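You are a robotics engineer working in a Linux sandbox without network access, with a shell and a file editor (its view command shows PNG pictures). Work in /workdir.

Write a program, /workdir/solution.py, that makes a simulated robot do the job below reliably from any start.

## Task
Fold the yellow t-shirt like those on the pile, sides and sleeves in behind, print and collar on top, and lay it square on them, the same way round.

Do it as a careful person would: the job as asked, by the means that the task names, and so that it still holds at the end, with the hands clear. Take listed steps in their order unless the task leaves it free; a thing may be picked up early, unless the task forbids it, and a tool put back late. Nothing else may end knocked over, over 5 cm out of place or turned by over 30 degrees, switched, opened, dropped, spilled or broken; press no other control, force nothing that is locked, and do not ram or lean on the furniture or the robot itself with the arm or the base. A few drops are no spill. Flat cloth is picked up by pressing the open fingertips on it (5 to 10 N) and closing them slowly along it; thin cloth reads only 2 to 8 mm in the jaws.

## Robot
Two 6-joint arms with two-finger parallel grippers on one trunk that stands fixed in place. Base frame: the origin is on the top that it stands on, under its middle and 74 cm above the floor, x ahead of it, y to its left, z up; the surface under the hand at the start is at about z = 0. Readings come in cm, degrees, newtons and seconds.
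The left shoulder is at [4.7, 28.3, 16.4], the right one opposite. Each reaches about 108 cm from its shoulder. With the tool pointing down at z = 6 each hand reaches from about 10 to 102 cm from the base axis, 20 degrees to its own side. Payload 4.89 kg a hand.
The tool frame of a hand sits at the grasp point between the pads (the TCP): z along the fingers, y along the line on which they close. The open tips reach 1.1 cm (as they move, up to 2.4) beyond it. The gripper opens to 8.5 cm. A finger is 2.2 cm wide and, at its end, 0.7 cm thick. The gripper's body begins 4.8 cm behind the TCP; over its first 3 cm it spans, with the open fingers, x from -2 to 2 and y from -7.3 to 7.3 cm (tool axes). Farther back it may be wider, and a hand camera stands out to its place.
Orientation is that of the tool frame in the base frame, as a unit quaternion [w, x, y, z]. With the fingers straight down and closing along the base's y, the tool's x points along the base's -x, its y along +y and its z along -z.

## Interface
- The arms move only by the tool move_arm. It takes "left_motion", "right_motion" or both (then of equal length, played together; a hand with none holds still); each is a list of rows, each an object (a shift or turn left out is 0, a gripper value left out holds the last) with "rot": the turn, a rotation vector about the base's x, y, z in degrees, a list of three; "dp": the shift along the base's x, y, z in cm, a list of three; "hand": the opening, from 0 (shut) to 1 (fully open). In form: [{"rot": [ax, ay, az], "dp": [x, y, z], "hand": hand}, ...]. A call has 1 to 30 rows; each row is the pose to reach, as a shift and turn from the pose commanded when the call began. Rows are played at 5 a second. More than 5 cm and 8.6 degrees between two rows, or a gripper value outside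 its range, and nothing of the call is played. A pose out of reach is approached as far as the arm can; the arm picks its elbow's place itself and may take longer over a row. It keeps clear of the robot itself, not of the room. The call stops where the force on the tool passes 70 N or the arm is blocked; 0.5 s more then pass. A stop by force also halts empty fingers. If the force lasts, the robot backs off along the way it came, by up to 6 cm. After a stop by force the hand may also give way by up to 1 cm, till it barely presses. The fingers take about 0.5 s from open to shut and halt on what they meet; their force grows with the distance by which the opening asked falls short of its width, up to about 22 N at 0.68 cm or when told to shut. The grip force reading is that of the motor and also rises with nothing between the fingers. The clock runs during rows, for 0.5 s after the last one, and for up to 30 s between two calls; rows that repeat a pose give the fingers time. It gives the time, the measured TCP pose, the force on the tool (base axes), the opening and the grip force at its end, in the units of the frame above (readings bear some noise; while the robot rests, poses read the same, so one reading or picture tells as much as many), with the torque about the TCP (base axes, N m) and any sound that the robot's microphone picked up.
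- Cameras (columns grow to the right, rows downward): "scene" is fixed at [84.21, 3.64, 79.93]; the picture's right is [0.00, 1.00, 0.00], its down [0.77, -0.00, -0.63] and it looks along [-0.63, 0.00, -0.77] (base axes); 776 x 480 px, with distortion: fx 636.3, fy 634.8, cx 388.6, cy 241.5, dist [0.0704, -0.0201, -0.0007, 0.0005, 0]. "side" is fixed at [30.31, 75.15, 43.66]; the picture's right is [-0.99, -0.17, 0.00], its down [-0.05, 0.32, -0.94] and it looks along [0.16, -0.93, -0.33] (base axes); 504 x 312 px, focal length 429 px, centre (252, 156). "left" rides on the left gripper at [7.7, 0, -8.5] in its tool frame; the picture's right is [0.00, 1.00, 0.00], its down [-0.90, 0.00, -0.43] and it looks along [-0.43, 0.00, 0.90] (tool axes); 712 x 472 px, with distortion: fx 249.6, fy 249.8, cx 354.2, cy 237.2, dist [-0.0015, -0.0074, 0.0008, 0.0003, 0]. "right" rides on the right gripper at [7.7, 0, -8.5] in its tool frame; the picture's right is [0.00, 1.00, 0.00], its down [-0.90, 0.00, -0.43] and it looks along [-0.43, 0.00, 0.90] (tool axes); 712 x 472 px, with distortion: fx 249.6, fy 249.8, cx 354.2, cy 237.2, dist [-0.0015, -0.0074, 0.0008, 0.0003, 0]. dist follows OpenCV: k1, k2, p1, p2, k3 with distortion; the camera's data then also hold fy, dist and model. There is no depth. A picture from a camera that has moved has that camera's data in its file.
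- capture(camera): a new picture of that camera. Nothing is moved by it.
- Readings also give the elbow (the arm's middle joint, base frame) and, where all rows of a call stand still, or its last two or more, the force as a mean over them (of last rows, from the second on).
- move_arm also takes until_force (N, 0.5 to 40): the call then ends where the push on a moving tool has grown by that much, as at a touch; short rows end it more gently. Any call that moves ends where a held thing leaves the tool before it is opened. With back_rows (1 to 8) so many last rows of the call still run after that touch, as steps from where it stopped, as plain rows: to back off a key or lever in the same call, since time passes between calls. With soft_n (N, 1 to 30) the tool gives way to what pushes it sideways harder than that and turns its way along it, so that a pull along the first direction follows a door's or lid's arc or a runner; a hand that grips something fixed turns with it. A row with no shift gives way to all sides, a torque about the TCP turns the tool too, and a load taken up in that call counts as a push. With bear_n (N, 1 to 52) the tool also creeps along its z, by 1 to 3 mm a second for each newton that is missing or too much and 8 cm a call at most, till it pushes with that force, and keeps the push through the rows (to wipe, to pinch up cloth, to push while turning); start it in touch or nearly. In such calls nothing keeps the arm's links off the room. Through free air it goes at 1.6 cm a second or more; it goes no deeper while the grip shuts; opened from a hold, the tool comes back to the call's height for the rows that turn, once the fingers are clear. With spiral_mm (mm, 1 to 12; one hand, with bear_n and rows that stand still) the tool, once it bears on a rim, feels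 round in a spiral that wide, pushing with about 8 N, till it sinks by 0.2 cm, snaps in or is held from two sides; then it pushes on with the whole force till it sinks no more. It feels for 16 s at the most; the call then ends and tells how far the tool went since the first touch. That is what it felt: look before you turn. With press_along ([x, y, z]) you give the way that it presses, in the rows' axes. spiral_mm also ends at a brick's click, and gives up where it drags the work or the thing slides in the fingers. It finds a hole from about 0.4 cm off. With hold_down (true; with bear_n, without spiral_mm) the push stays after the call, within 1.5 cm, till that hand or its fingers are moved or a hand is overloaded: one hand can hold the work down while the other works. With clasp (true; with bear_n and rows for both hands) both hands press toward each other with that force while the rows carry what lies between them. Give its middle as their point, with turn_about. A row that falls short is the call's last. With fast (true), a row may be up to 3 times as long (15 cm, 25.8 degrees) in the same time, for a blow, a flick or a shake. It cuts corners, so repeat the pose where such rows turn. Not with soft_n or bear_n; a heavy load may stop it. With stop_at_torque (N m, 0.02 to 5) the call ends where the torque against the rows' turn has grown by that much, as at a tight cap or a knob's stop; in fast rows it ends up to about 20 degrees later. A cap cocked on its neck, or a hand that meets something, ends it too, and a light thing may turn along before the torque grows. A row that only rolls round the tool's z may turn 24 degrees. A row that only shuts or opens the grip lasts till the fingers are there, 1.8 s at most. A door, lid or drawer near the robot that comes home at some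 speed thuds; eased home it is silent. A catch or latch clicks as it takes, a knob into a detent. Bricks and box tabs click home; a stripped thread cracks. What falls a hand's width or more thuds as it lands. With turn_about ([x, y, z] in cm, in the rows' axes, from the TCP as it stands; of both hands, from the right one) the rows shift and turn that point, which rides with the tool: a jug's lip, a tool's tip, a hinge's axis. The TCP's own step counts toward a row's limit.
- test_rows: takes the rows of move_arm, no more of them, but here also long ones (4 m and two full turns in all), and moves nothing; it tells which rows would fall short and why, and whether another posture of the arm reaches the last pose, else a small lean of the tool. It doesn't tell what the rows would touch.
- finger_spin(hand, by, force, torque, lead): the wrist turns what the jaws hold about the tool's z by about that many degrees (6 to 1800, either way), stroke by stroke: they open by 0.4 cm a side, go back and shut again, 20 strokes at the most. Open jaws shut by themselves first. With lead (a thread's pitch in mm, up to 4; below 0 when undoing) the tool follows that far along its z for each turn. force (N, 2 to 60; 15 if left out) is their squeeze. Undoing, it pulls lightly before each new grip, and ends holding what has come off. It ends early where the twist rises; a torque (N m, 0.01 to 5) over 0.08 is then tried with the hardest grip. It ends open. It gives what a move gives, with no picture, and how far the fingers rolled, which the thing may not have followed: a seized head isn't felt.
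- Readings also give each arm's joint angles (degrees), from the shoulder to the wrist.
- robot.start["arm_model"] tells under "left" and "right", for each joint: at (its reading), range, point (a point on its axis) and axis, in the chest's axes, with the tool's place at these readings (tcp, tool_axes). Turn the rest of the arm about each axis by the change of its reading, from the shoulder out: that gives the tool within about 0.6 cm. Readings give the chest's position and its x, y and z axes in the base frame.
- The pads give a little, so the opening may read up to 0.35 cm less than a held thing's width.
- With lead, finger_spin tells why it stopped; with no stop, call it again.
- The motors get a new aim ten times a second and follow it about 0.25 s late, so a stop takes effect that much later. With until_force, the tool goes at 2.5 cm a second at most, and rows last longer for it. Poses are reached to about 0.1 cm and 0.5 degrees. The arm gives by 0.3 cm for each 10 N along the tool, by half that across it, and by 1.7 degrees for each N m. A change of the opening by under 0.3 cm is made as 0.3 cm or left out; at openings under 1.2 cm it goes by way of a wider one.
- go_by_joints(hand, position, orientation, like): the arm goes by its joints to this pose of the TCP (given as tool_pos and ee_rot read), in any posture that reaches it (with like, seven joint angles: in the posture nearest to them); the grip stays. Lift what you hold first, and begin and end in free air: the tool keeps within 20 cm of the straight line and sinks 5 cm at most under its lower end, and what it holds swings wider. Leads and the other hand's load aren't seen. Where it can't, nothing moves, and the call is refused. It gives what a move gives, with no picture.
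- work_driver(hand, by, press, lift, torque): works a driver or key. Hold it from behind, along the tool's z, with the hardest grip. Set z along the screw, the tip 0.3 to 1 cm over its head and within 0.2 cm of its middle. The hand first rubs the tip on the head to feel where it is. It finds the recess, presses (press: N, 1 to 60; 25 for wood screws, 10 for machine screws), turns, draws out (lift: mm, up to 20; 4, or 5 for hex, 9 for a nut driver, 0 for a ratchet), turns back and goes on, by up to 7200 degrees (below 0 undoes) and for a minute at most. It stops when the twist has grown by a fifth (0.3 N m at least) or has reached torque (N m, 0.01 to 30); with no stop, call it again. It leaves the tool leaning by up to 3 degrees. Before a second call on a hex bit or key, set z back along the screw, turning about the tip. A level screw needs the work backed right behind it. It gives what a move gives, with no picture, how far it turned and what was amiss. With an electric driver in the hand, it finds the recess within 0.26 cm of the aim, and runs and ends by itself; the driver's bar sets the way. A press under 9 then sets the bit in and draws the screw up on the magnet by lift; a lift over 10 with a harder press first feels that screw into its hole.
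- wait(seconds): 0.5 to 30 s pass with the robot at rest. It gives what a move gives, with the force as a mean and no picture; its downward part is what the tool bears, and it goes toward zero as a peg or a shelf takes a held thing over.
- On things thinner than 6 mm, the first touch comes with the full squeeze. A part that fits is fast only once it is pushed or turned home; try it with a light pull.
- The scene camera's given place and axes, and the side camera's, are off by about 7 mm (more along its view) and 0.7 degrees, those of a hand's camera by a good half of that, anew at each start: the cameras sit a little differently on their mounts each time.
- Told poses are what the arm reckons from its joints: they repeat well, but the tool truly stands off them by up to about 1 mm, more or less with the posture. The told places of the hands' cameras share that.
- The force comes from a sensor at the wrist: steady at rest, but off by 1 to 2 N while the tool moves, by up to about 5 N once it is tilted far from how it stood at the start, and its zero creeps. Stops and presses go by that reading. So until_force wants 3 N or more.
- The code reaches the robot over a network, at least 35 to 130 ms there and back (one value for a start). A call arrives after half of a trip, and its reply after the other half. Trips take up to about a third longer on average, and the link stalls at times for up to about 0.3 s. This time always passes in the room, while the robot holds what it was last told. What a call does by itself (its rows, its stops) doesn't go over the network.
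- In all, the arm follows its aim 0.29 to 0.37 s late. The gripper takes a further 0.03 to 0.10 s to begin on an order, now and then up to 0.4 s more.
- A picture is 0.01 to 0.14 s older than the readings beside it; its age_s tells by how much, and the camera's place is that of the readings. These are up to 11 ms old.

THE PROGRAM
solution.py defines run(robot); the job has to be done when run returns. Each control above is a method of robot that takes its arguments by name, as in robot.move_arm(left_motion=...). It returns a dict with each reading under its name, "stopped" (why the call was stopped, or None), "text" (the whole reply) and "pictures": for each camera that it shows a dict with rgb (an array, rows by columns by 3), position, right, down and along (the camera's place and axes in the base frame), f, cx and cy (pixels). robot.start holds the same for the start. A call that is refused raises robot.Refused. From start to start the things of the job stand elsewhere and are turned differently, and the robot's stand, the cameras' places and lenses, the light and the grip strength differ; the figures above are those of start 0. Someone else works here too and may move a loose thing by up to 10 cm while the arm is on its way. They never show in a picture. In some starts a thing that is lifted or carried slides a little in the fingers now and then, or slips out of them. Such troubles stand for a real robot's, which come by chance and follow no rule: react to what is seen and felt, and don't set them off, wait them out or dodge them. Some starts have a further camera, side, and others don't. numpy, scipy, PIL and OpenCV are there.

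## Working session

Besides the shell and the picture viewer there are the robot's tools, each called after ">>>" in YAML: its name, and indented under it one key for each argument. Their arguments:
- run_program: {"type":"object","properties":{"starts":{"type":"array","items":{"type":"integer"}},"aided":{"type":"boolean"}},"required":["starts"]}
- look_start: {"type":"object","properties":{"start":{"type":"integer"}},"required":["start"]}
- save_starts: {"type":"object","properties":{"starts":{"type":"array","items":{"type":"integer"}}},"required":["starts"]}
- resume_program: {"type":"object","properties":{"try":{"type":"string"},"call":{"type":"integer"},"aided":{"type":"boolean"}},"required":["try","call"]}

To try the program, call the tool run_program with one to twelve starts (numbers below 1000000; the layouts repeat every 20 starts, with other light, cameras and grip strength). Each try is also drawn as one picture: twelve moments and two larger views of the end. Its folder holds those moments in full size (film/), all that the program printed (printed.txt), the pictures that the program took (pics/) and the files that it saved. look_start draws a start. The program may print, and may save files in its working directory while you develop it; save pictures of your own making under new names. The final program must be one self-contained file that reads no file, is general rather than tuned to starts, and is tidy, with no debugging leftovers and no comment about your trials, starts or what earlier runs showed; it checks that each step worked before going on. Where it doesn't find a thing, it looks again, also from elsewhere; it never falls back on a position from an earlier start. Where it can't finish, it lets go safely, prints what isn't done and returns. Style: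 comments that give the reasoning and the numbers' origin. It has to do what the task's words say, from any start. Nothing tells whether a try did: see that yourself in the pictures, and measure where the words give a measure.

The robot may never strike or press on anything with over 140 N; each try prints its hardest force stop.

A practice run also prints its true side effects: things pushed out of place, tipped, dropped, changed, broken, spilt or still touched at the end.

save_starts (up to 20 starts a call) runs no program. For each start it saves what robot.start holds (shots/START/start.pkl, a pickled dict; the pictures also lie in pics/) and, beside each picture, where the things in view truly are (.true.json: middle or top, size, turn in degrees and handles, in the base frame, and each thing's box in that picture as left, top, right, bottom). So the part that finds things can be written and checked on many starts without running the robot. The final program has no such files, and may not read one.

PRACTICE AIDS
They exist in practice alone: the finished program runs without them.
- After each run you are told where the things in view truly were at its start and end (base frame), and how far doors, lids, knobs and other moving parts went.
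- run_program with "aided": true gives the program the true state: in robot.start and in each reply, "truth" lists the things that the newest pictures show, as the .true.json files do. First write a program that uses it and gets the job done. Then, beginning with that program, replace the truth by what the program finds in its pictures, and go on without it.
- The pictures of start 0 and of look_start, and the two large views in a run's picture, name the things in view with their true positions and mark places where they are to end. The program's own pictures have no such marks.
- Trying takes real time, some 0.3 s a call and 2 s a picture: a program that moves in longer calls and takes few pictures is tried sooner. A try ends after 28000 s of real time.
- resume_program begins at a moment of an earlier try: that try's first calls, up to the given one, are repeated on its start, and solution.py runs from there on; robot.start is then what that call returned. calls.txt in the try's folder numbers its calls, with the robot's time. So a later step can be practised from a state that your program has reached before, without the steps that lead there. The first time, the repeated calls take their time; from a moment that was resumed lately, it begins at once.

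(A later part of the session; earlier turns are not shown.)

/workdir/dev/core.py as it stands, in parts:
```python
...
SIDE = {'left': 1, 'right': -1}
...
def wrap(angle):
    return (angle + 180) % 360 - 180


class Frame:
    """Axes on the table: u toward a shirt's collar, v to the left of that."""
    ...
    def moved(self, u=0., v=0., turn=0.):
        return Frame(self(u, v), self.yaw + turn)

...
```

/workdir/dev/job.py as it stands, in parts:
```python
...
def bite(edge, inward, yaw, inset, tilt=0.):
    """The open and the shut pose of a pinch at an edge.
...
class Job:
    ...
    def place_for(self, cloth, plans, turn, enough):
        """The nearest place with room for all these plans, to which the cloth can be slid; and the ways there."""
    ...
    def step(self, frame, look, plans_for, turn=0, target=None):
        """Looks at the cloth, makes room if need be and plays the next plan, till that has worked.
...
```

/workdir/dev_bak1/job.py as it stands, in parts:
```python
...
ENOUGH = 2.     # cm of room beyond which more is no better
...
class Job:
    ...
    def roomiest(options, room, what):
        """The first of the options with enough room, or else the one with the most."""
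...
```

```bash
cd /workdir && cat dev/job.py
```

```text
# ---------------------------------------------------------------- plans for the hands

def bite(edge, inward, yaw, inset, tilt=0.):
    """The open and the shut pose of a pinch at an edge.

    The inner finger stays where it lands, and the outer one scoops the edge up to it from
    0.8 cm outside. A tilt keeps the inner finger above a thick bundle. Open tips fall short
    of shut ones, by 1.3 cm at the full opening.
    """
    opening = min(8.4, (inset + 0.8) / cosd(tilt))
    short = 1.3 * (opening / JAWS) ** 3
    wide = pose(edge + inward * (opening / 2 * cosd(tilt) - 0.8 + short * sind(tilt)),
                (opening / 2 + 0.7) * sind(tilt) - short * cosd(tilt), yaw, inward * tilt, opening)
    shut = pose(edge + inward * ((opening - 0.25) * cosd(tilt) - 0.8), 0.95 * sind(tilt), yaw, inward * tilt)
    return wide, shut


def withdrawal(p, back, upright):
    """Opens a leaning hand about its lower finger, and swings that out from under the cloth.

    A finger that got into a sleeve or the hem sheds it only when the hand turns upright.
    """
    across = unit(p[YAW] + 90)
    tilt, out = abs(p[LEAN] @ across), -np.sign(p[LEAN] @ across) * across
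    opened = altered(p, rise=0.45 * 2.9 * sind(tilt), opening=2.9)
    shift = out * back * sind(tilt + 20)
    clear = altered(opened, shift, back * cosd(tilt + 20), lean=p[LEAN] + 2.2 * shift)      # the wrist stays put
    raised = altered(clear, out, 2., lean=clear[LEAN] + (-across * (clear[LEAN] @ across) if upright else 2.2 * out))
    return np.array([p + (opened - p) / 3, p + (opened - p) * 2 / 3, opened, opened, (opened + clear) / 2, clear,
                     raised, raised, altered(raised, z=max(HOVER, raised[Z] + 3))])


class Plan:
    """A pinch for each hand, the legs of the way that follows it, and the letting go.

    thickness is the least that the jaws read with all layers in them, step the length of a row.
    """

    def __init__(self, bites, legs, thickness=0.15, step=4., back=4., upright=True):
        self.bites, self.legs = bites, legs
        self.thickness, self.step, self.back, self.upright = thickness, step, back, upright

    def ways(self):
        return {hand: np.vstack([self.bites[hand], *(leg[hand] for leg in self.legs),
                                 withdrawal(self.legs[-1][hand][-1], self.back, self.upright)[-4:]]) for hand in HANDS}

    def room(self, arms):
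        return arms.room({hand: np.vstack([way[:1], way[1:-4:3], way[-5:]]) for hand, way in self.ways().items()})

    def finish(self, arms):
        """Works out what was left open while places were compared."""


def side_plan(shirt, side, fold):
    """One hand takes the sleeve's end and the other the hem's corner over the fold line.

    The arcs are flatter than the cloth is long, so that they don't pull on the body. The hands
    end leaning the way they came, which lays the pinched edges flat, and away from each other.
    """
    sleeve, hem = HANDS if side > 0 else HANDS[::-1]
    slant = 31       # of the sleeve, whose end has its middle near (7.8, 22.5)
    bites = {sleeve: bite(shirt(7.8, side * 22.5), -unit(shirt.yaw + side * (90 + slant)), shirt.yaw + side * slant, 2.9),
             hem: bite(shirt(HEM + 2.5, side * BODY), -side * shirt.v, shirt.yaw, 2.7)}
    way = {}
    for hand, loop, arch in ((sleeve, 1.8, 0.5), (hem, 1.0, 0.9)):      # loop is the cloth that the bend takes
        u, v = shirt.local(bites[hand][1]) * [1, side]
        radius = v - fold - loop / 2
        way[hand] = []
        for t in np.linspace(0, 1, 15)[1:]:
            yaw = shirt.yaw + (hand == sleeve) * side * slant * (1 - 2 * t)
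            lean = t * (40 * side * unit(yaw + 90) - (hand == sleeve) * 15 * shirt.u)
            way[hand].append(pose(shirt(u, side * (v - radius * (1 - cosd(180 * t)))),
                                  0.2 + arch * (radius + 1) * sind(180 * t) + 1.3 * t, yaw, lean))
    return Plan(bites, [way])


def half_plan(strip, length):
    """Both hands take the hem to just short of the shoulders, so that it won't show from the front."""
    hem = strip.moved(-length / 2)
    bites = {hand: bite(hem(0, SIDE[hand] * 6.5), hem.u, hem.yaw - SIDE[hand] * 90, 3.) for hand in HANDS}
    way = {}
    for hand, (_, shut) in bites.items():
        u, v = hem.local(shut)
        radius = (32.2 - u) / 2      # 38 cm, less the 3 in the fingers and what the thick bend takes
        way[hand] = [pose(hem(u + radius * (1 - cosd(180 * t)), v), 0.2 + 0.8 * radius * sind(180 * t) + 2 * t,
                          shut[YAW], -30 * t * hem.u) for t in np.linspace(0, 1, 23)[1:]]
    return Plan(bites, [way])


def flip_plan(bundle, length):
    """Lifts the bundle by its shoulders till it hangs, and lays it down the other way.

    The pinch is deep enough to take in the hem as well, so that no layer can fall out.
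    """
    inset, spread = 6.5, 7.
    fold = bundle.moved(length / 2, turn=180)      # where the folded edge will lie
    bites = {hand: bite(fold(-0.6, SIDE[hand] * spread), fold.u, fold.yaw - SIDE[hand] * 90, inset, 25) for hand in HANDS}
    hang = length + 0.6 - 0.75 * inset
    lift, across, lay = {}, {}, {}
    for hand, (_, shut) in bites.items():
        lift[hand] = [pose(shut[:2] + 0.6 * hang * (1 - cosd(a)) * fold.u, shut[Z] + (hang + 3 - shut[Z]) * sind(a),
                           shut[YAW], shut[LEAN] * (1 - a / 90)) for a in np.linspace(0, 90, 11)[1:]]
        # Touching down 2 cm early and dragging that far draws the lower end straight.
        lay[hand] = [pose(fold((hang + 2) * sind(a) - 2, SIDE[hand] * spread), 1.2 + (hang - 1.7) * cosd(a),
                          shut[YAW], -40 * a / 90 * fold.u) for a in np.linspace(0, 90, 17)]
        across[hand] = [altered(lay[hand][0], z=hang + 3)]
    return Plan(bites, [lift, across, lay], thickness=0.4, step=3., back=4.5)


# How a hand holds an edge of the bundle: its lean inward, its lean along that edge, and
# its twist (with 180 the camera is on the other side). About 40 degrees inward keeps the
# edge flattest; the others are for piles that leave no room for that.
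Hold = namedtuple('Hold', 'inward along twist')
HOLDS = [Hold(*values) for values in itertools.product((50, 40, 30, 20, 10), range(-36, 37, 12), (0, 180))]
# The holds of both hands. With no turn they are at the bundle's sides, else at its ends.
Grip = namedtuple('Grip', 'turn left right')
BITE = 4.        # how far in the bundle is pinched for carrying


def awkwardness(hold):
    return (40 - hold.inward) ** 2 + hold.along ** 2 + hold.twist / 10


def holding(frame, turn, span, z, hand, hold):
    """The pose of one hand on a bundle. A hold a little toward the collar keeps that end from sagging."""
    frame = frame.moved(0 if turn else 1.2, turn=turn)
    return pose(frame(0, SIDE[hand] * (span / 2 - BITE + 0.2)), z, frame.yaw + hold.twist,
                -SIDE[hand] * hold.inward * frame.v - hold.along * frame.u)


def laying(pile, frame, turn, span, hand, hold):
    """Over the pile and down on it. The hands part by 0.9 cm each, which draws the bundle smooth."""
    return [holding(frame, turn, span, pile.top + 7, hand, hold),
            holding(frame, turn, span + 1.8, pile.top + 1.2, hand, hold)]


class CarryPlan(Plan):
    """Both hands take the bundle by opposite edges, and carry it level onto the pile.

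    On the way, the bundle's state is its x, y, z and yaw, and the two leans of each hand.
    """

    def __init__(self, frame, bundle, pile, grip):
        self.grip, self.span = grip, bundle.length if grip.turn else bundle.width
        goal = frame.toward(pile.frame, 1)
        self.ends = [np.r_[frame.origin, pile.top + 7, frame.yaw, 40, 0, 40, 0],
                     np.r_[goal.origin, pile.top + 7, goal.yaw, grip.left[:2], grip.right[:2]]]
        edges = frame.moved(0 if grip.turn else 1.2, turn=grip.turn)
        holds = dict(zip(HANDS, grip[1:]))
        bites = {hand: bite(edges(0, SIDE[hand] * self.span / 2), -SIDE[hand] * edges.v, edges.yaw + hold.twist, BITE, 35)
                 for hand, hold in holds.items()}
        lay = {hand: laying(pile, goal, grip.turn, self.span, hand, hold)[1:] for hand, hold in holds.items()}
        super().__init__(bites, [self.poses(self.ends[:1]), self.along(self.ends), lay],
                         thickness=0.55, step=2.5, upright=False)

    def poses(self, states):
        return {hand: np.array([holding(Frame(s, s[3]), self.grip.turn, self.span, s[2], hand, Hold(*s[k:k + 2], hold.twist))
                                for s in states]) for hand, hold, k in zip(HANDS, self.grip[1:], (4, 6))}

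    def along(self, stops):
        return self.poses(np.vstack([np.linspace(a, b, 2 + int(max(np.linalg.norm((b - a)[:3]) / 4.5, abs(b - a)[3:].max() / 7)))[1:]
                                     for a, b in zip(stops, stops[1:])]))

    def room(self, arms):
        """At the two ends only, since there are many ways between; but none spares the wrists their turn."""
        ways = self.ways()
        return min(*(arms.room({hand: way[part] for hand, way in ways.items()}) for part in (slice(3), slice(-6, None))),
                   *(arms.arm[hand].spin_room(arms.arm[hand].posture(way)[4]) for hand, way in ways.items()))

    def finish(self, arms):
        need = min(1.5, *(arms.room(self.poses([end]), loaded=True) - 0.3 for end in self.ends))

        def nearby(state):
            state = state + arms.dice.normal(0, [8, 8, 3, 15, 8, 12, 8, 12]) * arms.dice.random()
            return np.r_[state[:2], np.clip(state[2], self.ends[0][2], 25), state[3], np.clip(state[4:], [10, -40] * 2, [55, 40] * 2)]

        self.legs[1] = self.along(find_way(*self.ends, nearby, lambda a, b: arms.room(self.along([a, b]), loaded=True) >= need,
                                           arms.dice))


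def drag_ways(cloth, goal, mirror):
    """Two open hands press on opposite corners of the body, which keeps all of it flat."""
    frames = [cloth.frame.toward(goal, share) for share in np.linspace(0, 1, 9)]
    z = -1. if min(cloth.sides) == BODY else -0.5      # fully open tips end 1.3 higher
    return {hand: np.array([pose(f(10 * SIDE[hand] * mirror - 1, SIDE[hand] * (side - 5.5)), z, f.yaw - 45 * mirror, opening=JAWS)
                            for f in frames]) for hand, side in zip(HANDS, cloth.sides)}


def spin_ways(bundle, goal, turn, base, aside):
    """The open right hand presses on a bundle's middle, and turns as far to either side of straight ahead."""
    yaw = heading(bundle.origin - base[:2]) - turn / 2
    return {'left': np.tile(aside, (9, 1)),
            'right': np.linspace(pose(bundle.origin, -0.4, yaw, opening=JAWS), pose(goal.origin, -0.4, yaw + turn, opening=JAWS), 9)}


# ---------------------------------------------------------------- touching the cloth

class Hands:
    """Presses on the cloth, slides it, pinches it and takes it along a plan."""

    def __init__(self, arms, eyes):
        self.arms, self.eyes = arms, eyes

    def nearest(self, ways):
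        return int(np.argmin(sum(np.linalg.norm((np.atleast_2d(way) - self.arms.now(hand))[:, :3], axis=1)
                                 for hand, way in ways.items())))

    def go(self, ways, step=4., **options):
        """A move with nothing to keep hold of: cloth that parts from the fingers is no reason to end it."""
        for _ in range(4):
            try:
                return self.arms.move(ways, step, **options)
            except Slip:
                ways = {hand: np.atleast_2d(way)[self.nearest(ways):] for hand, way in ways.items()}
        raise Trouble('the hands are caught in the cloth')

    def press(self, poses, force):
        """Brings the open fingertips down till they bear on the cloth. Gives the options that keep that up."""
        arms = self.arms
        self.go({hand: altered(p, rise=0.7) for hand, p in poses.items()}, 2.)
        # The force reads up to a few newtons in free air, most of all with the hand tilted.
        idle = {hand: arms.push(hand) for hand in poses}
        bearing = {'bear_n': force + float(np.clip(max(idle.values()), 0, 3)), 'press_along': [0, 0, -1]}
        for _ in range(4):
            self.go({hand: [p] * 4 for hand, p in poses.items()}, **bearing)
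            light = [hand for hand in poses if arms.push(hand) - idle[hand] < 3.5]
            if not light:
                return bearing
            poses = {hand: altered(p, z=arms.now(hand)[Z] - 0.25 * (hand in light)) for hand, p in poses.items()}
        raise Trouble("the fingers don't get down to the cloth")

    def slide(self, cloth, ways):
        """The fingers hold cloth better than the table does, so it goes along with them."""
        self.arms.travel({hand: altered(way[0], z=max(way[0, Z], 5)) for hand, way in ways.items()})
        if self.eyes.moved_away(cloth):
            return False
        ways = {hand: way for hand, way in ways.items() if way[0, Z] < HOVER}
        bearing = self.press({hand: way[0] for hand, way in ways.items()}, 6 if len(ways) == 2 else 8)
        for part in (slice(1, 5), slice(5, None)):
            self.go({hand: [altered(p, z=self.arms.now(hand)[Z]) for p in way[part]] for hand, way in ways.items()}, 2., **bearing)
        self.go({hand: altered(self.arms.now(hand), z=HOVER) for hand in ways})
        return True

    def pinch(self, plan):
        """Tells whether both hands have the cloth."""
        bearing = self.press({hand: wide for hand, (wide, _) in plan.bites.items()}, 7)
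        shares = np.minimum(np.arange(1, 11) / 8, 1)[:, None]      # slowly, and two more rows for the jaws' lag
        self.go({hand: altered(wide, z=self.arms.now(hand)[Z]) + shares * (shut - wide)
                 for hand, (wide, shut) in plan.bites.items()}, **bearing)
        return min(self.arms.width(hand) for hand in HANDS) >= plan.thickness

    def put_back(self, plan, gone):
        """Retraces the legs gone so far, and undoes the pinch."""
        self.go({hand: [p for leg in gone for p in leg[hand]][::-1] + [altered(shut, rise=0.3), altered(wide, rise=0.3),
                                                                      altered(wide, rise=5)]
                 for hand, (wide, shut) in plan.bites.items()}, plan.step)

    def handle(self, plan, target=None):
        """Plays a plan from over its pinch. Tells whether the cloth got to its end; if not, it is put back.

        target is what it is to be laid on, which has to be in its place before the last leg.
        """
        gone = []
        if not self.pinch(plan):
            self.put_back(plan, gone)
            return False
        for leg in plan.legs:
            last = leg is plan.legs[-1]
            if last and target and self.eyes.moved_away(target):
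                self.put_back(plan, gone)
                return False
            try:
                self.arms.move(leg, plan.step)
            except Trouble as trouble:
                k = self.nearest(leg)
                if not (last and isinstance(trouble, Slip) and k >= 0.6 * (len(leg['left']) - 1)):
                    self.put_back(plan, gone + [{hand: leg[hand][:k] for hand in HANDS}])
                    return False
                self.go({hand: leg[hand][k:] for hand in HANDS}, plan.step)      # this late it falls into place
            gone.append(leg)
        self.go({hand: withdrawal(self.arms.now(hand), plan.back, plan.upright) for hand in HANDS}, 2.5)
        return True

    def retreat(self):
        """Opens the hands where they are, and lifts them clear."""
        for hand in HANDS:
            opened = altered(self.arms.now(hand), opening=max(3., self.arms.asked[hand]))
            try:
                self.go({hand: [opened] * 3 + [altered(opened, z=max(opened[Z], 18))]})
            except (Trouble, self.arms.robot.Refused) as trouble:
                print(f"The {hand} hand couldn't be lifted clear: {trouble}")


# ---------------------------------------------------------------- the job

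# Places for the cloth's middle that both hands may reach, with the collar away from the robot.
PLACES = [Frame((x, y), yaw) for x in range(21, 61, 3) for y in range(-21, 40, 3) for yaw in range(-80, 81, 8)]


class Job:
    def __init__(self, robot):
        self.arms = Arms(robot)
        self.eyes = Eyes(self.arms)
        self.hands = Hands(self.arms, self.eyes)
        self.to_do = ['folding the left side in', 'folding the right side in', 'folding it in half',
                      'turning it over', 'laying it on the pile']

    def slides(self, cloth, goal):
        """The ways to slide the cloth to a goal."""
        if cloth.length > BUNDLE.longest:
            return (drag_ways(cloth, goal, mirror) for mirror in (1, -1))
        short = wrap(goal.yaw - cloth.frame.yaw)
        turns = [short, short - 360 * np.sign(short)][:1 + (abs(short) > 90)]
        return (spin_ways(cloth.frame, goal, turn, self.arms.arm['right'].base, aside) for turn in turns for aside in ASIDE)

    def place_for(self, cloth, plans, turn, enough):
        """The nearest place with room for all these plans, to which the cloth can be slid; and the ways there."""
        frame, rim = cloth.frame, cloth.rim[0, ::2].T
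        squeezed = min(self.eyes.floor_room(frame(*rim)) - 0.5, 1.5)      # it may start close to something

        def slide_to(goal):
            return roomiest(self.slides(cloth, goal), lambda ways, _: self.arms.room(ways), 1.)

        def rooms(goal):
            yield self.eyes.floor_room(goal(*rim)) - SAFETY
            for plan in plans:
                yield plan(goal).room(self.arms)
            # Pressed down as it is, the cloth goes exactly with the hands: a slide needs no room to spare.
            if min(self.eyes.floor_room(frame.toward(goal, t)(*rim)) for t in np.linspace(0, 1, 9)) < squeezed \
                    or slide_to(goal)[1] < 0.3:
                yield -np.inf

        def room(goal, most):
            least = np.inf
            for least in itertools.accumulate(rooms(goal), min):
                if least <= most:
                    break
            return least

        goals = sorted((place.moved(turn=turn) for place in PLACES),
                       key=lambda goal: np.hypot(np.linalg.norm(goal.origin - frame.origin), wrap(goal.yaw - frame.yaw) / 4))
        goal, most = roomiest(goals, room, enough)
        return (goal, slide_to(goal)[0]) if most > 0.3 else None

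    def step(self, frame, look, plans_for, turn=0, target=None):
        """Looks at the cloth, makes room if need be and plays the next plan, till that has worked.

        plans_for gives the next plan and those that follow it, each as a function of the cloth's
        frame. One place for all of them saves sliding. The cloth is given back as it lay before.
        """
        need, slid = 0., False
        for _ in range(7):
            cloth = look(frame)
            frame, plans = cloth.frame, plans_for(cloth, need)[:1 if slid else None]
            rooms = [plan(frame).room(self.arms) for plan in plans]
            if min(rooms) < need:
                place = self.place_for(cloth, plans, turn, need + ENOUGH)
                if not place and rooms[0] < need:
                    place = len(plans) > 1 and self.place_for(cloth, plans[:1], turn, need + ENOUGH)
                    if not place:
                        raise Trouble('there is no room for the arms')
                if place:
                    if self.hands.slide(cloth, place[1]):
                        frame, slid = place[0], True
                    continue
            plan = plans[0](frame)
            plan.finish(self.arms)
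            self.arms.travel({hand: altered(wide, rise=5) for hand, (wide, _) in plan.bites.items()})
            if not self.arms.allowed(plan.ways()):
                need = rooms[0] + 0.5
            elif not self.eyes.moved_away(cloth) and self.hands.handle(plan, target and target()):
                self.to_do.pop(0)
                return cloth
        raise Trouble("the hands don't get a hold of the cloth")

    def grip(self, need):
        """The least awkward grip that leaves room to lay a bundle on the pile."""
        arms, pile = self.arms, self.arms.pile

        def ending(turn, hand, hold):
            over, laid = laying(pile, pile.frame, turn, (pile.length if turn else pile.width) + 1, hand, hold)
            return np.vstack([over, laid, withdrawal(laid, 4., False)[-4::3]])

        def grips():
            for turn in (0, -90, 90):
                ways = {(hand, hold): ending(turn, hand, hold) for hand in HANDS for hold in HOLDS}
                holds = [[hold for hold in HOLDS if arms.room({hand: ways[hand, hold]}) > need] for hand in HANDS]
                for left, right in sorted(itertools.product(*holds), key=lambda pair: sum(map(awkwardness, pair))):
                    yield Grip(turn, left, right), {'left': ways['left', left], 'right': ways['right', right]}

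        best, most = roomiest(grips(), lambda option, _: arms.room(option[1]), need + 1.5)
        if most < 0:
            raise Trouble('there is no room for both hands at the pile')
        return best[0]

    def fold(self, frame):
        """Gives the frame where the bundle should lie."""
        eyes, pile = self.eyes, self.arms.pile
        fold = pile.width / 2 + 0.35      # the pile's rounded sides read that much narrower than they are
        plans = [lambda at: side_plan(at, 1, fold), lambda at: side_plan(at, -1, fold),
                 lambda at: half_plan(at, Shirt.length)]
        shirt = self.step(frame, eyes.see_shirt, lambda *_: plans)
        shirt = self.step(shirt.frame, lambda at: eyes.see_shirt(at, fold), lambda *_: plans[1:])
        strip = self.step(shirt.frame, lambda at: eyes.see_box(at, STRIP, pile),
                          lambda strip, _: [lambda at: half_plan(at, strip.length)])
        return strip.frame.moved(strip.length / 4)

    def turn_over(self, frame):
        """The bundle is spun first, so that it ends with its collar away from the robot, as on the pile."""
        pile, grip = self.arms.pile, self.grip(0.)
        bundle = self.step(frame, lambda at: self.eyes.see_box(at, BUNDLE, pile), lambda bundle, _: [
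            lambda at: flip_plan(at, bundle.length), lambda at: CarryPlan(at.moved(turn=180), bundle, pile, grip)], turn=180)
        return bundle.frame.moved(turn=180)

    def lay_on_pile(self, frame):
        arms = self.arms

        def look(at):
            arms.pile = self.eyes.see_box(arms.pile.frame, PILE)
            return self.eyes.see_box(at, TURNED, arms.pile)

        def plans_for(bundle, need):
            grip = self.grip(need)
            return [lambda at: CarryPlan(at, bundle, arms.pile, grip)]

        self.step(frame, look, plans_for, target=lambda: arms.pile)

    def faults(self):
        """What is amiss with the shirt on the pile, by the task's measures."""
        pile = self.arms.pile
        top = self.eyes.see_box(pile.frame, PILE._replace(name='shirt on the pile', top=pile.top + LAYER))
        growth = np.array([top.length - pile.length, top.width - pile.width])
        checks = {"it doesn't lie square on the pile": abs(wrap(top.frame.yaw - pile.frame.yaw)) > 10
                  or np.max(abs(pile.frame.local(top.frame.origin)) + abs(growth) / 2) > 2.5,
                  "it isn't the size of those on the pile": abs(growth).max() > 2.5,
                  'a part of it sticks out': top.stray > 1.5}
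        return [fault for fault, found in checks.items() if found]

    def do(self):
        self.arms.wall = find_wall([TopView(self.arms.robot.start['pictures'][hand], 0.) for hand in HANDS])
        frame = self.eyes.calibrate(self.eyes.find_shirt())
        self.arms.pile = self.eyes.find_pile(Shirt(frame))
        self.lay_on_pile(self.turn_over(self.fold(frame)))
        return self.faults()


def run(robot):
    job = Job(robot)
    try:
        faults = job.do()
        print('The shirt lies folded on the pile' + (', but ' + ' and '.join(faults) if faults else '') + '.')
    except (Trouble, robot.Refused) as trouble:
        job.hands.retreat()
        print(f'Stopped: {trouble}. Not done: {", ".join(job.to_do) or "a neat fold"}.')
```

```bash
cd /workdir && cat dev/dv.py dev/fake.py dev/fk.sh dev/mk.sh dev/fin.py dev/piles.py; nproc
```

```text
# ---------------------------------------------------------------- DEV
import builtins, time, traceback, sys
np.set_printoptions(precision=2, suppress=True, linewidth=200, legacy='1.25')
_log = open('log.txt', 'w')
def log(*a): builtins.print(*[round(float(x), 2) if isinstance(x, (float, np.floating)) else x for x in a], file=_log, flush=True)
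def print(*a): builtins.print(*a); log('PRINT', *a)
def hook(owner, name, after):
    f = getattr(owner, name) if owner else globals()[name]
    def g(*a, **k):
        try: r = f(*a, **k)
        except Trouble as t:
            if name == 'move': after(a, None)
            log('   TROUBLE in', name, t); raise
        after(a, r); return r
    setattr(owner, name, g) if owner else globals().__setitem__(name, g)
def _move(a, r):
    s = a[0]; l = s.reading; n = sys._getframe(2).f_code.co_name; n = sys._getframe(3).f_code.co_name if n == 'go' else n
    log(f"[{l['time_s']:.1f}] {n}", *[f"| {h[0]} {s.now(h)[:4].round(1)} F{np.array(l[h+'_ft_force'])} w{l[h+'_grip_width']}" for h in HANDS], *[(k, v) for k, v in l.items() if 'out of reach' in k])
    if n == 'handle' and PEEK and sys._getframe(2).f_locals['plan'].thickness > 0.3: s.robot.capture(camera='right')
PEEK = True
TRUTH = []
def tell(tag, F, *values):
    log('   SEE', tag, F.origin, F.yaw, *values)
    for o in TRUTH:
        f = lambda c: np.r_[F.local(c), c[2]].round(1)
        if np.linalg.norm(F.local(o['centre'])) > 15: continue
        if o['name'] == 'yellow t-shirt': log('      true own', *[f(c) for c in o['own_corners']], 'neck', f(o['neck']), 'c', f(o['centre']), 'top', o['top_z'])
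        elif 'shirt' in o['name'] and o['centre'][2] > 2: log('      true pile', f(o['centre']), wrap(o['yaw'] + 90 - F.yaw))
hook(Arms, 'move', _move)
hook(Eyes, 'see_shirt', lambda a, r: tell('shirt', r.frame))
hook(Eyes, 'see_box', lambda a, r: tell(a[2].name.replace(' ', '_'), r.frame, r.length, r.width, r.stray, r.fill, r.in_sight))
hook(Box, '__init__', lambda a, r: (a[0].fill < 0.92 or a[0].in_sight < 0.75) and log('   unclear box', a[0].frame.origin, a[0].length, a[0].width, a[0].fill, a[0].in_sight, a[0].face_up))
hook(None, 'agreement', lambda a, r: log('   agreement', *r))
hook(Eyes, 'calibrate', lambda a, r: log('   error', a[0].error))
hook(Job, 'place_for', lambda a, r: log('   PLACE', len(a[2]), r and (r[0].origin, r[0].yaw)))
hook(Job, 'grip', lambda a, r: log('   grip', r.turn, tuple(r.left), tuple(r.right)))
hook(Arms, 'allowed', lambda a, r: log('   allowed' if r else '   VETO', a[0].room(a[1])))
hook(Hands, 'pinch', lambda a, r: r or log('   POOR PINCH'))
hook(Hands, 'put_back', lambda a, r: log('   PUT BACK'))
_mean = np.mean
def _moved(a, r):
    if r: log('   MOVED')
hook(Eyes, 'moved_away', _moved)
class Spy:
    def __init__(s, r): s.r = r; s.start = r.start; s.Refused = r.Refused
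    def __getattr__(s, n):
        def f(**k):
            x = getattr(s.r, n)(**k)
            if n == 'capture' and k['camera'] == 'right' and x.get('truth'): TRUTH[:] = x['truth']
            if n == 'test_rows' and 'fall short' in x['text']: log('   ', x['text'][:400])
            return x
        return f
_run = run
def run(robot):
    t0 = time.time()
    try:
        globals().get('setup', lambda r: 0)(robot); _run(Spy(robot))
    except Exception: log(traceback.format_exc()[-1200:])
    log('real', time.time() - t0, 'cpu', time.process_time())
import sys,pickle,json,glob,time,traceback,os
for f in ('core','see','job'): exec(open(f'dev/{f}.py').read())
np.set_printoptions(precision=1,suppress=True,linewidth=200,legacy='1.25')
exec(open('dev/piles.py').read())
def layout(s):
    th={}
    for f in glob.glob(f'shots/{s}/pics/*.true.json'):
        for o in json.load(open(f))['things']: th[(o['name'],round(o['centre'][2]))]=o
    sh=[o for k,o in th.items() if k[0]=='yellow t-shirt'][0]
    c=np.array(sh['own_corners'])[:,:2]; hem=(c[0]+c[1])/2
    ps=sorted([o for k,o in th.items() if k[0].startswith('folded')],key=lambda o:o['centre'][2])
    pot=[o['centre'] for k,o in th.items() if 'pot' in k[0]]
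    return Frame(hem,heading(np.array(sh['neck'][:2])-hem)).moved(20), (Frame(ps[-1]['centre'],ps[-1]['yaw']+90) if ps else PILES[s]), pot
class Fake:
    Refused=KeyError
    def __init__(s,n): s.start=pickle.load(open(f'shots/{n}/start.pkl','rb')); s.r=dict(s.start,stopped=None); s.rows=0; s.potgap=99
    def move_arm(s,**k):
        s.r=dict(s.r)
        for h in HANDS:
            m=k.get(h+'_motion')
            if m:
                assert len(m)<=30
                dp=np.array([[0,0,0]]+[r['dp'] for r in m]); R=Rotation.from_rotvec([[0,0,0]]+[r['rot'] for r in m],degrees=True)
                assert np.linalg.norm(np.diff(dp,axis=0),axis=1).max()<5 and np.degrees((R[1:]*R[:-1].inv()).magnitude()).max()<8.6
                w,x,y,z=s.r[h+'_ee_rot']; q=(R[-1]*Rotation.from_quat([x,y,z,w])).as_quat()
                s.r[h+'_ee_rot']=list(q[[3,0,1,2]]); s.r[h+'_tool_pos']=list(s.r[h+'_tool_pos']+dp[-1]); s.r[h+'_grip_width']=max(0.7,m[-1]['hand']*JAWS); n=len(m)
                s.r[h+'_ft_force']=[0,0,k.get('bear_n',0)]
        s.rows+=n+3; return s.r
    def wait(s,seconds): return s.r
    def capture(s,camera): return s.start
    def test_rows(s,**k): return {'text':''}
def box(f,l,w,top):
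    b=Box.__new__(Box); b.frame,b.length,b.width,b.top=f,l,w,top; b.stray=0; b.fill=1; return b
class FE(Eyes):
    def keep(s,p): return p
    def find_shirt(s): return s.F
    def calibrate(s,f): s.see_shirt(f,turn=-90); s.see_shirt(f,turn=90); return f
    def find_pile(s,shirt): return s.see_box(s.P,PILE)
    def moved_away(s,c): return False
    def see_shirt(s,f,fold=None,turn=0): s.look_down(f.origin,f.yaw+turn,46.); return Shirt(f,fold)
    def see_box(s,f,form,other=None):
        s.look_down(f.origin,wrap(2*f.yaw)/2,max(36,form.longest+4)); return box(f,*{STRIP:(38,17.5),BUNDLE:(19.8,17.8),TURNED:(18,17.5)}.get(form,(18.05,16.4)),form.top)
def mk(n,noise=0):
    r=Fake(n); j=Job(r); e=j.eyes; e.F,e.P,j.pot=layout(n); j.r=r
    g=np.random.default_rng(noise)
    if noise: e.P=e.P.moved(*g.normal(0,[.4,.4,1])); e.F=e.F.moved(*g.normal(0,[.4,.4,1]))
    sys.path.insert(0,'dev')
    d=sorted(glob.glob(f'runs/019_start{n}')+glob.glob(f'runs/02[23]_start{n}'))[-1]
    for f in sorted(glob.glob(d+'/pics/*_right.png'))[:7]:
        p=json.load(open(f[:-3]+'json')); p['rgb']=cv2.imread(f)[...,::-1].copy(); e.keep(p)
    e.__class__=FE; j.arms.wall=find_wall([TopView(r.start['pictures'][h],0.) for h in HANDS]); return j
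if __name__=='__main__':
  for n in map(int,sys.argv[1:]):
    out=[]; t=time.time(); j=mk(n,int(os.environ.get('NOISE',0)))
    def spy(o,name,f):
        g=getattr(o,name)
        def h(*a,**k): r=g(*a,**k); x=f(a,r); x and out.append(x); return r
        setattr(o,name,h)
    spy(j,'place_for',lambda a,r:f'slide{len(a[1])} '+(f'{r[0].origin} {wrap(r[0].yaw):.0f}' if r else 'none'))
    spy(j,'grip',lambda a,r:'turning it over' not in j.to_do and f'grip {r.turn} {tuple(r.left)} {tuple(r.right)}')
    spy(j.arms,'allowed',lambda a,r:f'{j.arms.room(a[0]):.1f}')
    def pot(a,r):
        for h,p in a[0].items():
            for c in j.pot[:1]: j.r.potgap=min(j.r.potgap,gap(np.hstack(j.arms.arm[h].posture(p)[:2]),np.array([[[c[0],c[1],z,5.5] for z in (4,9)]])))
    spy(j.arms,'motions',pot)
    try: j.do()
    except Trouble as e: out.append('TROUBLE '+str(e))
    print(n,j.eyes.F.origin,round(j.eyes.F.yaw),'|',' | '.join(out),'| pot',round(j.r.potgap),'rows',j.r.rows,'cpu',round(time.time()-t),flush=True)
cd /workdir; export OMP_NUM_THREADS=1 OPENBLAS_NUM_THREADS=1; (python3 dev/fake.py 0 1 2 3 4 5 7 8 9 10 > /tmp/a.txt 2>&1 &  python3 dev/fake.py 6 11 12 13 14 15 16 17 18 19 > /tmp/b.txt 2>&1; wait); cat /tmp/a.txt /tmp/b.txt
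cd /workdir; cat dev/core.py dev/see.py dev/job.py dev/dv.py $@ > solution.py; python3 -c "import ast;ast.parse(open('solution.py').read())"
import sys,glob,re; sys.path.insert(0,'dev')
from vis import *
# usage: fin.py run [which right picture from the end]: top views in the pile's frame
run=sys.argv[1]; idx=int(sys.argv[2]) if len(sys.argv)>2 else -2; z=float(sys.argv[3]) if len(sys.argv)>3 else 6; ims=[]
for d in sorted(glob.glob(f'runs/{run}_*'),key=lambda s:int(s.split('start')[-1])):
    m=re.findall(r'SEE pile \[\s*(\S+)\s+(\S+?)\s*\] (\S+)',open(d+'/log.txt').read())
    if not m: continue
    x,y,yaw=map(float,m[-1]); f=sorted(glob.glob(f'{d}/pics/*_right.png'))[idx]
    im=ortho(load(f),[x,y],yaw,(-14,14),(-14,14),z=z,res=11,grid=False); cv2.putText(im,d.split('start')[-1],(5,22),0,0.7,(255,255,255),2); ims.append(im)
while len(ims)%4: ims.append(np.zeros_like(ims[0]))
save('pics/m.png',np.vstack([np.hstack(ims[i:i+4]) for i in range(0,len(ims),4)]))
PILES={4:Frame((-16.3,-8.8),-26),6:Frame((-8.8,-21),-55),14:Frame((25.9,-45.5),-26)}
2
```

```bash
cd /workdir && python3 - <<'E'
import re
p='dev/job.py'; s=open(p).read()
s=s.replace("bite(hem(0, SIDE[hand] * 6.5), hem.u","bite(hem(0, SIDE[hand] * SPREAD), hem.u")
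s=s.replace("inset, spread = 6.5, 7.","inset = 6.5").replace("SIDE[hand] * spread","SIDE[hand] * SPREAD")
s=s.replace('''def half_plan(strip, length):''','''SPREAD = 7.      # hands side by side pinch this far from the middle: near the corners, yet 3 cm apart


def half_plan(strip, length):''')
s=s.replace("need, slid = 0., False","need, slid = 0.2, False")
open(p,'w').write(s)
E
sh dev/fk.sh; sh dev/mk.sh
```

```text
0 [39.1  5.6] 12 | 3.2 | 2.6 | 2.4 | slide2 [48.  0.] 132 | 2.4 | grip 0 (40, 0, 0) (40, 0, 0) | 3.5 | pot 22 rows 705 cpu 4
1 [36.8 14.2] 1 | slide3 [39.  9.] 24 | 2.7 | 2.6 | 2.4 | slide2 [42.  3.] 132 | 2.3 | grip 0 (40, 0, 0) (40, 0, 0) | 5.5 | pot 22 rows 756 cpu 6
2 [46.8 -4.6] 9 | 6.6 | 4.7 | 2.3 | slide2 [45. -6.] 124 | 2.4 | grip 0 (40, 0, 0) (40, 0, 0) | 1.6 | pot 99 rows 711 cpu 4
3 [32.8 -5.9] 2 | slide3 [39. -6.] -8 | 3.1 | 2.5 | 0.5 | slide2 [42.  0.] -124 | 1.5 | grip 0 (30, 12, 180) (30, 12, 0) | 2.0 | pot 19 rows 785 cpu 31
4 [24.9  7.2] -53 | TROUBLE there is no free way for the arms | pot 33 rows 67 cpu 45
5 [43.9 11.2] -2 | slide3 [45.  9.] 0 | 4.0 | 2.3 | 2.4 | slide2 [48.  3.] -124 | 1.8 | grip 0 (50, 12, 180) (40, 0, 0) | 1.8 | pot 99 rows 795 cpu 36
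7 [38.  11.8] 1 | slide3 [42.  9.] 16 | 3.3 | 3.9 | 2.4 | slide2 [51.  0.] 132 | 2.4 | grip 0 (40, 0, 0) (40, 0, 0) | 5.6 | pot 23 rows 758 cpu 6
8 [37.8  1.9] 8 | 2.0 | 0.9 | 2.4 | slide2 [48.  3.] -124 | 1.7 | grip 0 (40, 12, 180) (30, 0, 0) | 1.7 | pot 16 rows 709 cpu 39
9 [31.5 -5.4] 8 | slide3 [39. -3.] 0 | 3.2 | 2.2 | 1.0 | slide2 [45.  3.] -124 | 1.7 | grip 0 (30, 12, 180) (40, 0, 0) | 2.7 | pot 14 rows 794 cpu 32
10 [41.6  3.7] 20 | 4.4 | 3.1 | 2.4 | slide2 [51.  0.] 132 | 2.4 | grip 0 (40, 0, 0) (40, 0, 0) | 6.8 | pot 21 rows 712 cpu 5
6 [28.7  4.1] -68 | slide3 none | slide1 [42. 15.] -8 | 2.0 | slide2 [39. 15.] 32 | 1.1 | 0.8 | slide2 none | slide1 [42.  9.] -124 | 2.4 | grip 0 (40, 0, 0) (50, 0, 0) | slide1 none | TROUBLE there is no room for the arms | pot 12 rows 755 cpu 142
11 [30.  -2.7] -8 | slide3 [39. -3.] 0 | 3.2 | 2.2 | 2.4 | slide2 [45. -6.] 124 | 2.4 | grip 0 (40, 0, 0) (40, 0, 0) | 2.4 | pot 20 rows 780 cpu 5
12 [40.2  9.5] -15 | slide3 [45.  6.] -16 | 2.5 | 3.9 | 2.4 | slide2 [45.  6.] -124 | 2.4 | grip 0 (40, 0, 0) (10, 36, 0) | 3.2 | pot 19 rows 779 cpu 3
13 [32.1 -3.2] -7 | slide3 [39. -3.] -8 | 2.2 | 2.8 | 2.4 | slide2 [45.  6.] -124 | 2.4 | grip 0 (40, 0, 180) (40, 0, 0) | 2.3 | pot 99 rows 792 cpu 5
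14 [30.6 -8.4] 7 | slide3 [42. -9.] -16 | 3.9 | 3.3 | 2.2 | slide2 [48.  0.] -132 | 2.4 | grip 0 (40, 12, 180) (20, 24, 0) | 2.1 | pot 16 rows 816 cpu 26
15 [35.7 -1.4] 1 | slide3 [39.  0.] 0 | 2.3 | 2.3 | 2.4 | slide2 [45. -6.] 124 | 2.4 | grip 0 (40, 0, 0) (40, 0, 0) | 3.2 | pot 19 rows 779 cpu 7
16 [34.9 -6.6] -2 | slide3 [39. -6.] -8 | 3.1 | 2.4 | 2.4 | slide2 [42.  0.] -124 | 1.5 | grip 0 (40, 12, 180) (30, 0, 0) | 1.8 | pot 23 rows 786 cpu 36
17 [35.8  1.5] -12 | slide3 [39.  0.] -8 | 2.3 | 2.4 | 2.4 | slide2 [45.  6.] -124 | 2.4 | grip 0 (40, 12, 180) (40, 0, 0) | 3.0 | pot 22 rows 782 cpu 4
18 [38.8 -4. ] -23 | 1.3 | 1.6 | 2.4 | slide2 [45.  0.] -124 | 1.4 | grip 0 (30, 12, 180) (30, 0, 0) | 1.6 | pot 99 rows 739 cpu 32
19 [43.2 -3.5] -9 | 6.1 | 5.8 | 2.4 | slide2 [51.  0.] -132 | 2.4 | grip 0 (40, 0, 0) (40, 0, 0) | 6.8 | pot 99 rows 711 cpu 4
```

```bash
cd /workdir && python3 - <<'E'
p='dev/job.py'; s=open(p).read()
s=s.replace('''# Places for the cloth's middle that both hands may reach, with the collar away from the robot.
PLACES = [Frame((x, y), yaw) for x in range(21, 61, 3) for y in range(-21, 40, 3) for yaw in range(-80, 81, 8)]
''','''# Places for the cloth's middle that both hands may reach, and turns to try there.
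PLACES = [Frame((x, y), turn) for x in range(21, 61, 3) for y in range(-21, 40, 3) for turn in range(-80, 81, 8)]
''')
s=s.replace("def place_for(self, cloth, plans, turn, enough):","def place_for(self, cloth, plans, yaw, enough):")
s=s.replace('''        goals = sorted((place.moved(turn=turn) for place in PLACES),
                       key=lambda goal: np.hypot(np.linalg.norm(goal.origin - frame.origin), wrap(goal.yaw - frame.yaw) / 4))
        goal, most = roomiest(goals, room, enough)
''','''        places = sorted(PLACES, key=lambda place: np.hypot(np.linalg.norm(place.origin - frame.origin), place.yaw / 4))
        goal, most = roomiest((place.moved(turn=frame.yaw if yaw is None else yaw) for place in places), room, enough)
''')
s=s.replace("def step(self, frame, look, plans_for, turn=0, target=None):","def step(self, frame, look, plans_for, yaw=None, target=None):")
s=s.replace("plans, turn, need + ENOUGH","plans, yaw, need + ENOUGH").replace("plans[:1], turn, need + ENOUGH","plans[:1], yaw, need + ENOUGH")
s=s.replace("bundle, pile, grip)], turn=180)","bundle, pile, grip)],\n            yaw=pile.frame.yaw + 180)")
s=s.replace("need + ENOUGH","max(ENOUGH, need + 1)")
open(p,'w').write(s)
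E
OMP_NUM_THREADS=1 python3 dev/fake.py 0 12 14; sh dev/mk.sh
```

```text
0 [39.1  5.6] 12 | 3.2 | 2.6 | 2.4 | slide2 [48.  9.] 152 | 2.4 | grip 0 (40, 0, 0) (40, 0, 0) | 5.5 | pot 22 rows 711 cpu 1
12 [40.2  9.5] -15 | slide3 [45.  9.] -7 | 4.8 | 2.1 | 2.4 | slide2 [51.  9.] 145 | 2.3 | grip 0 (40, 0, 0) (10, 36, 0) | 3.2 | pot 19 rows 776 cpu 2
14 [30.6 -8.4] 7 | slide3 [42. -6.] -1 | 3.0 | 3.3 | 2.4 | slide2 [45. -6.] 178 | 2.4 | grip 0 (40, 12, 180) (20, 24, 0) | 2.1 | pot 21 rows 808 cpu 5
```

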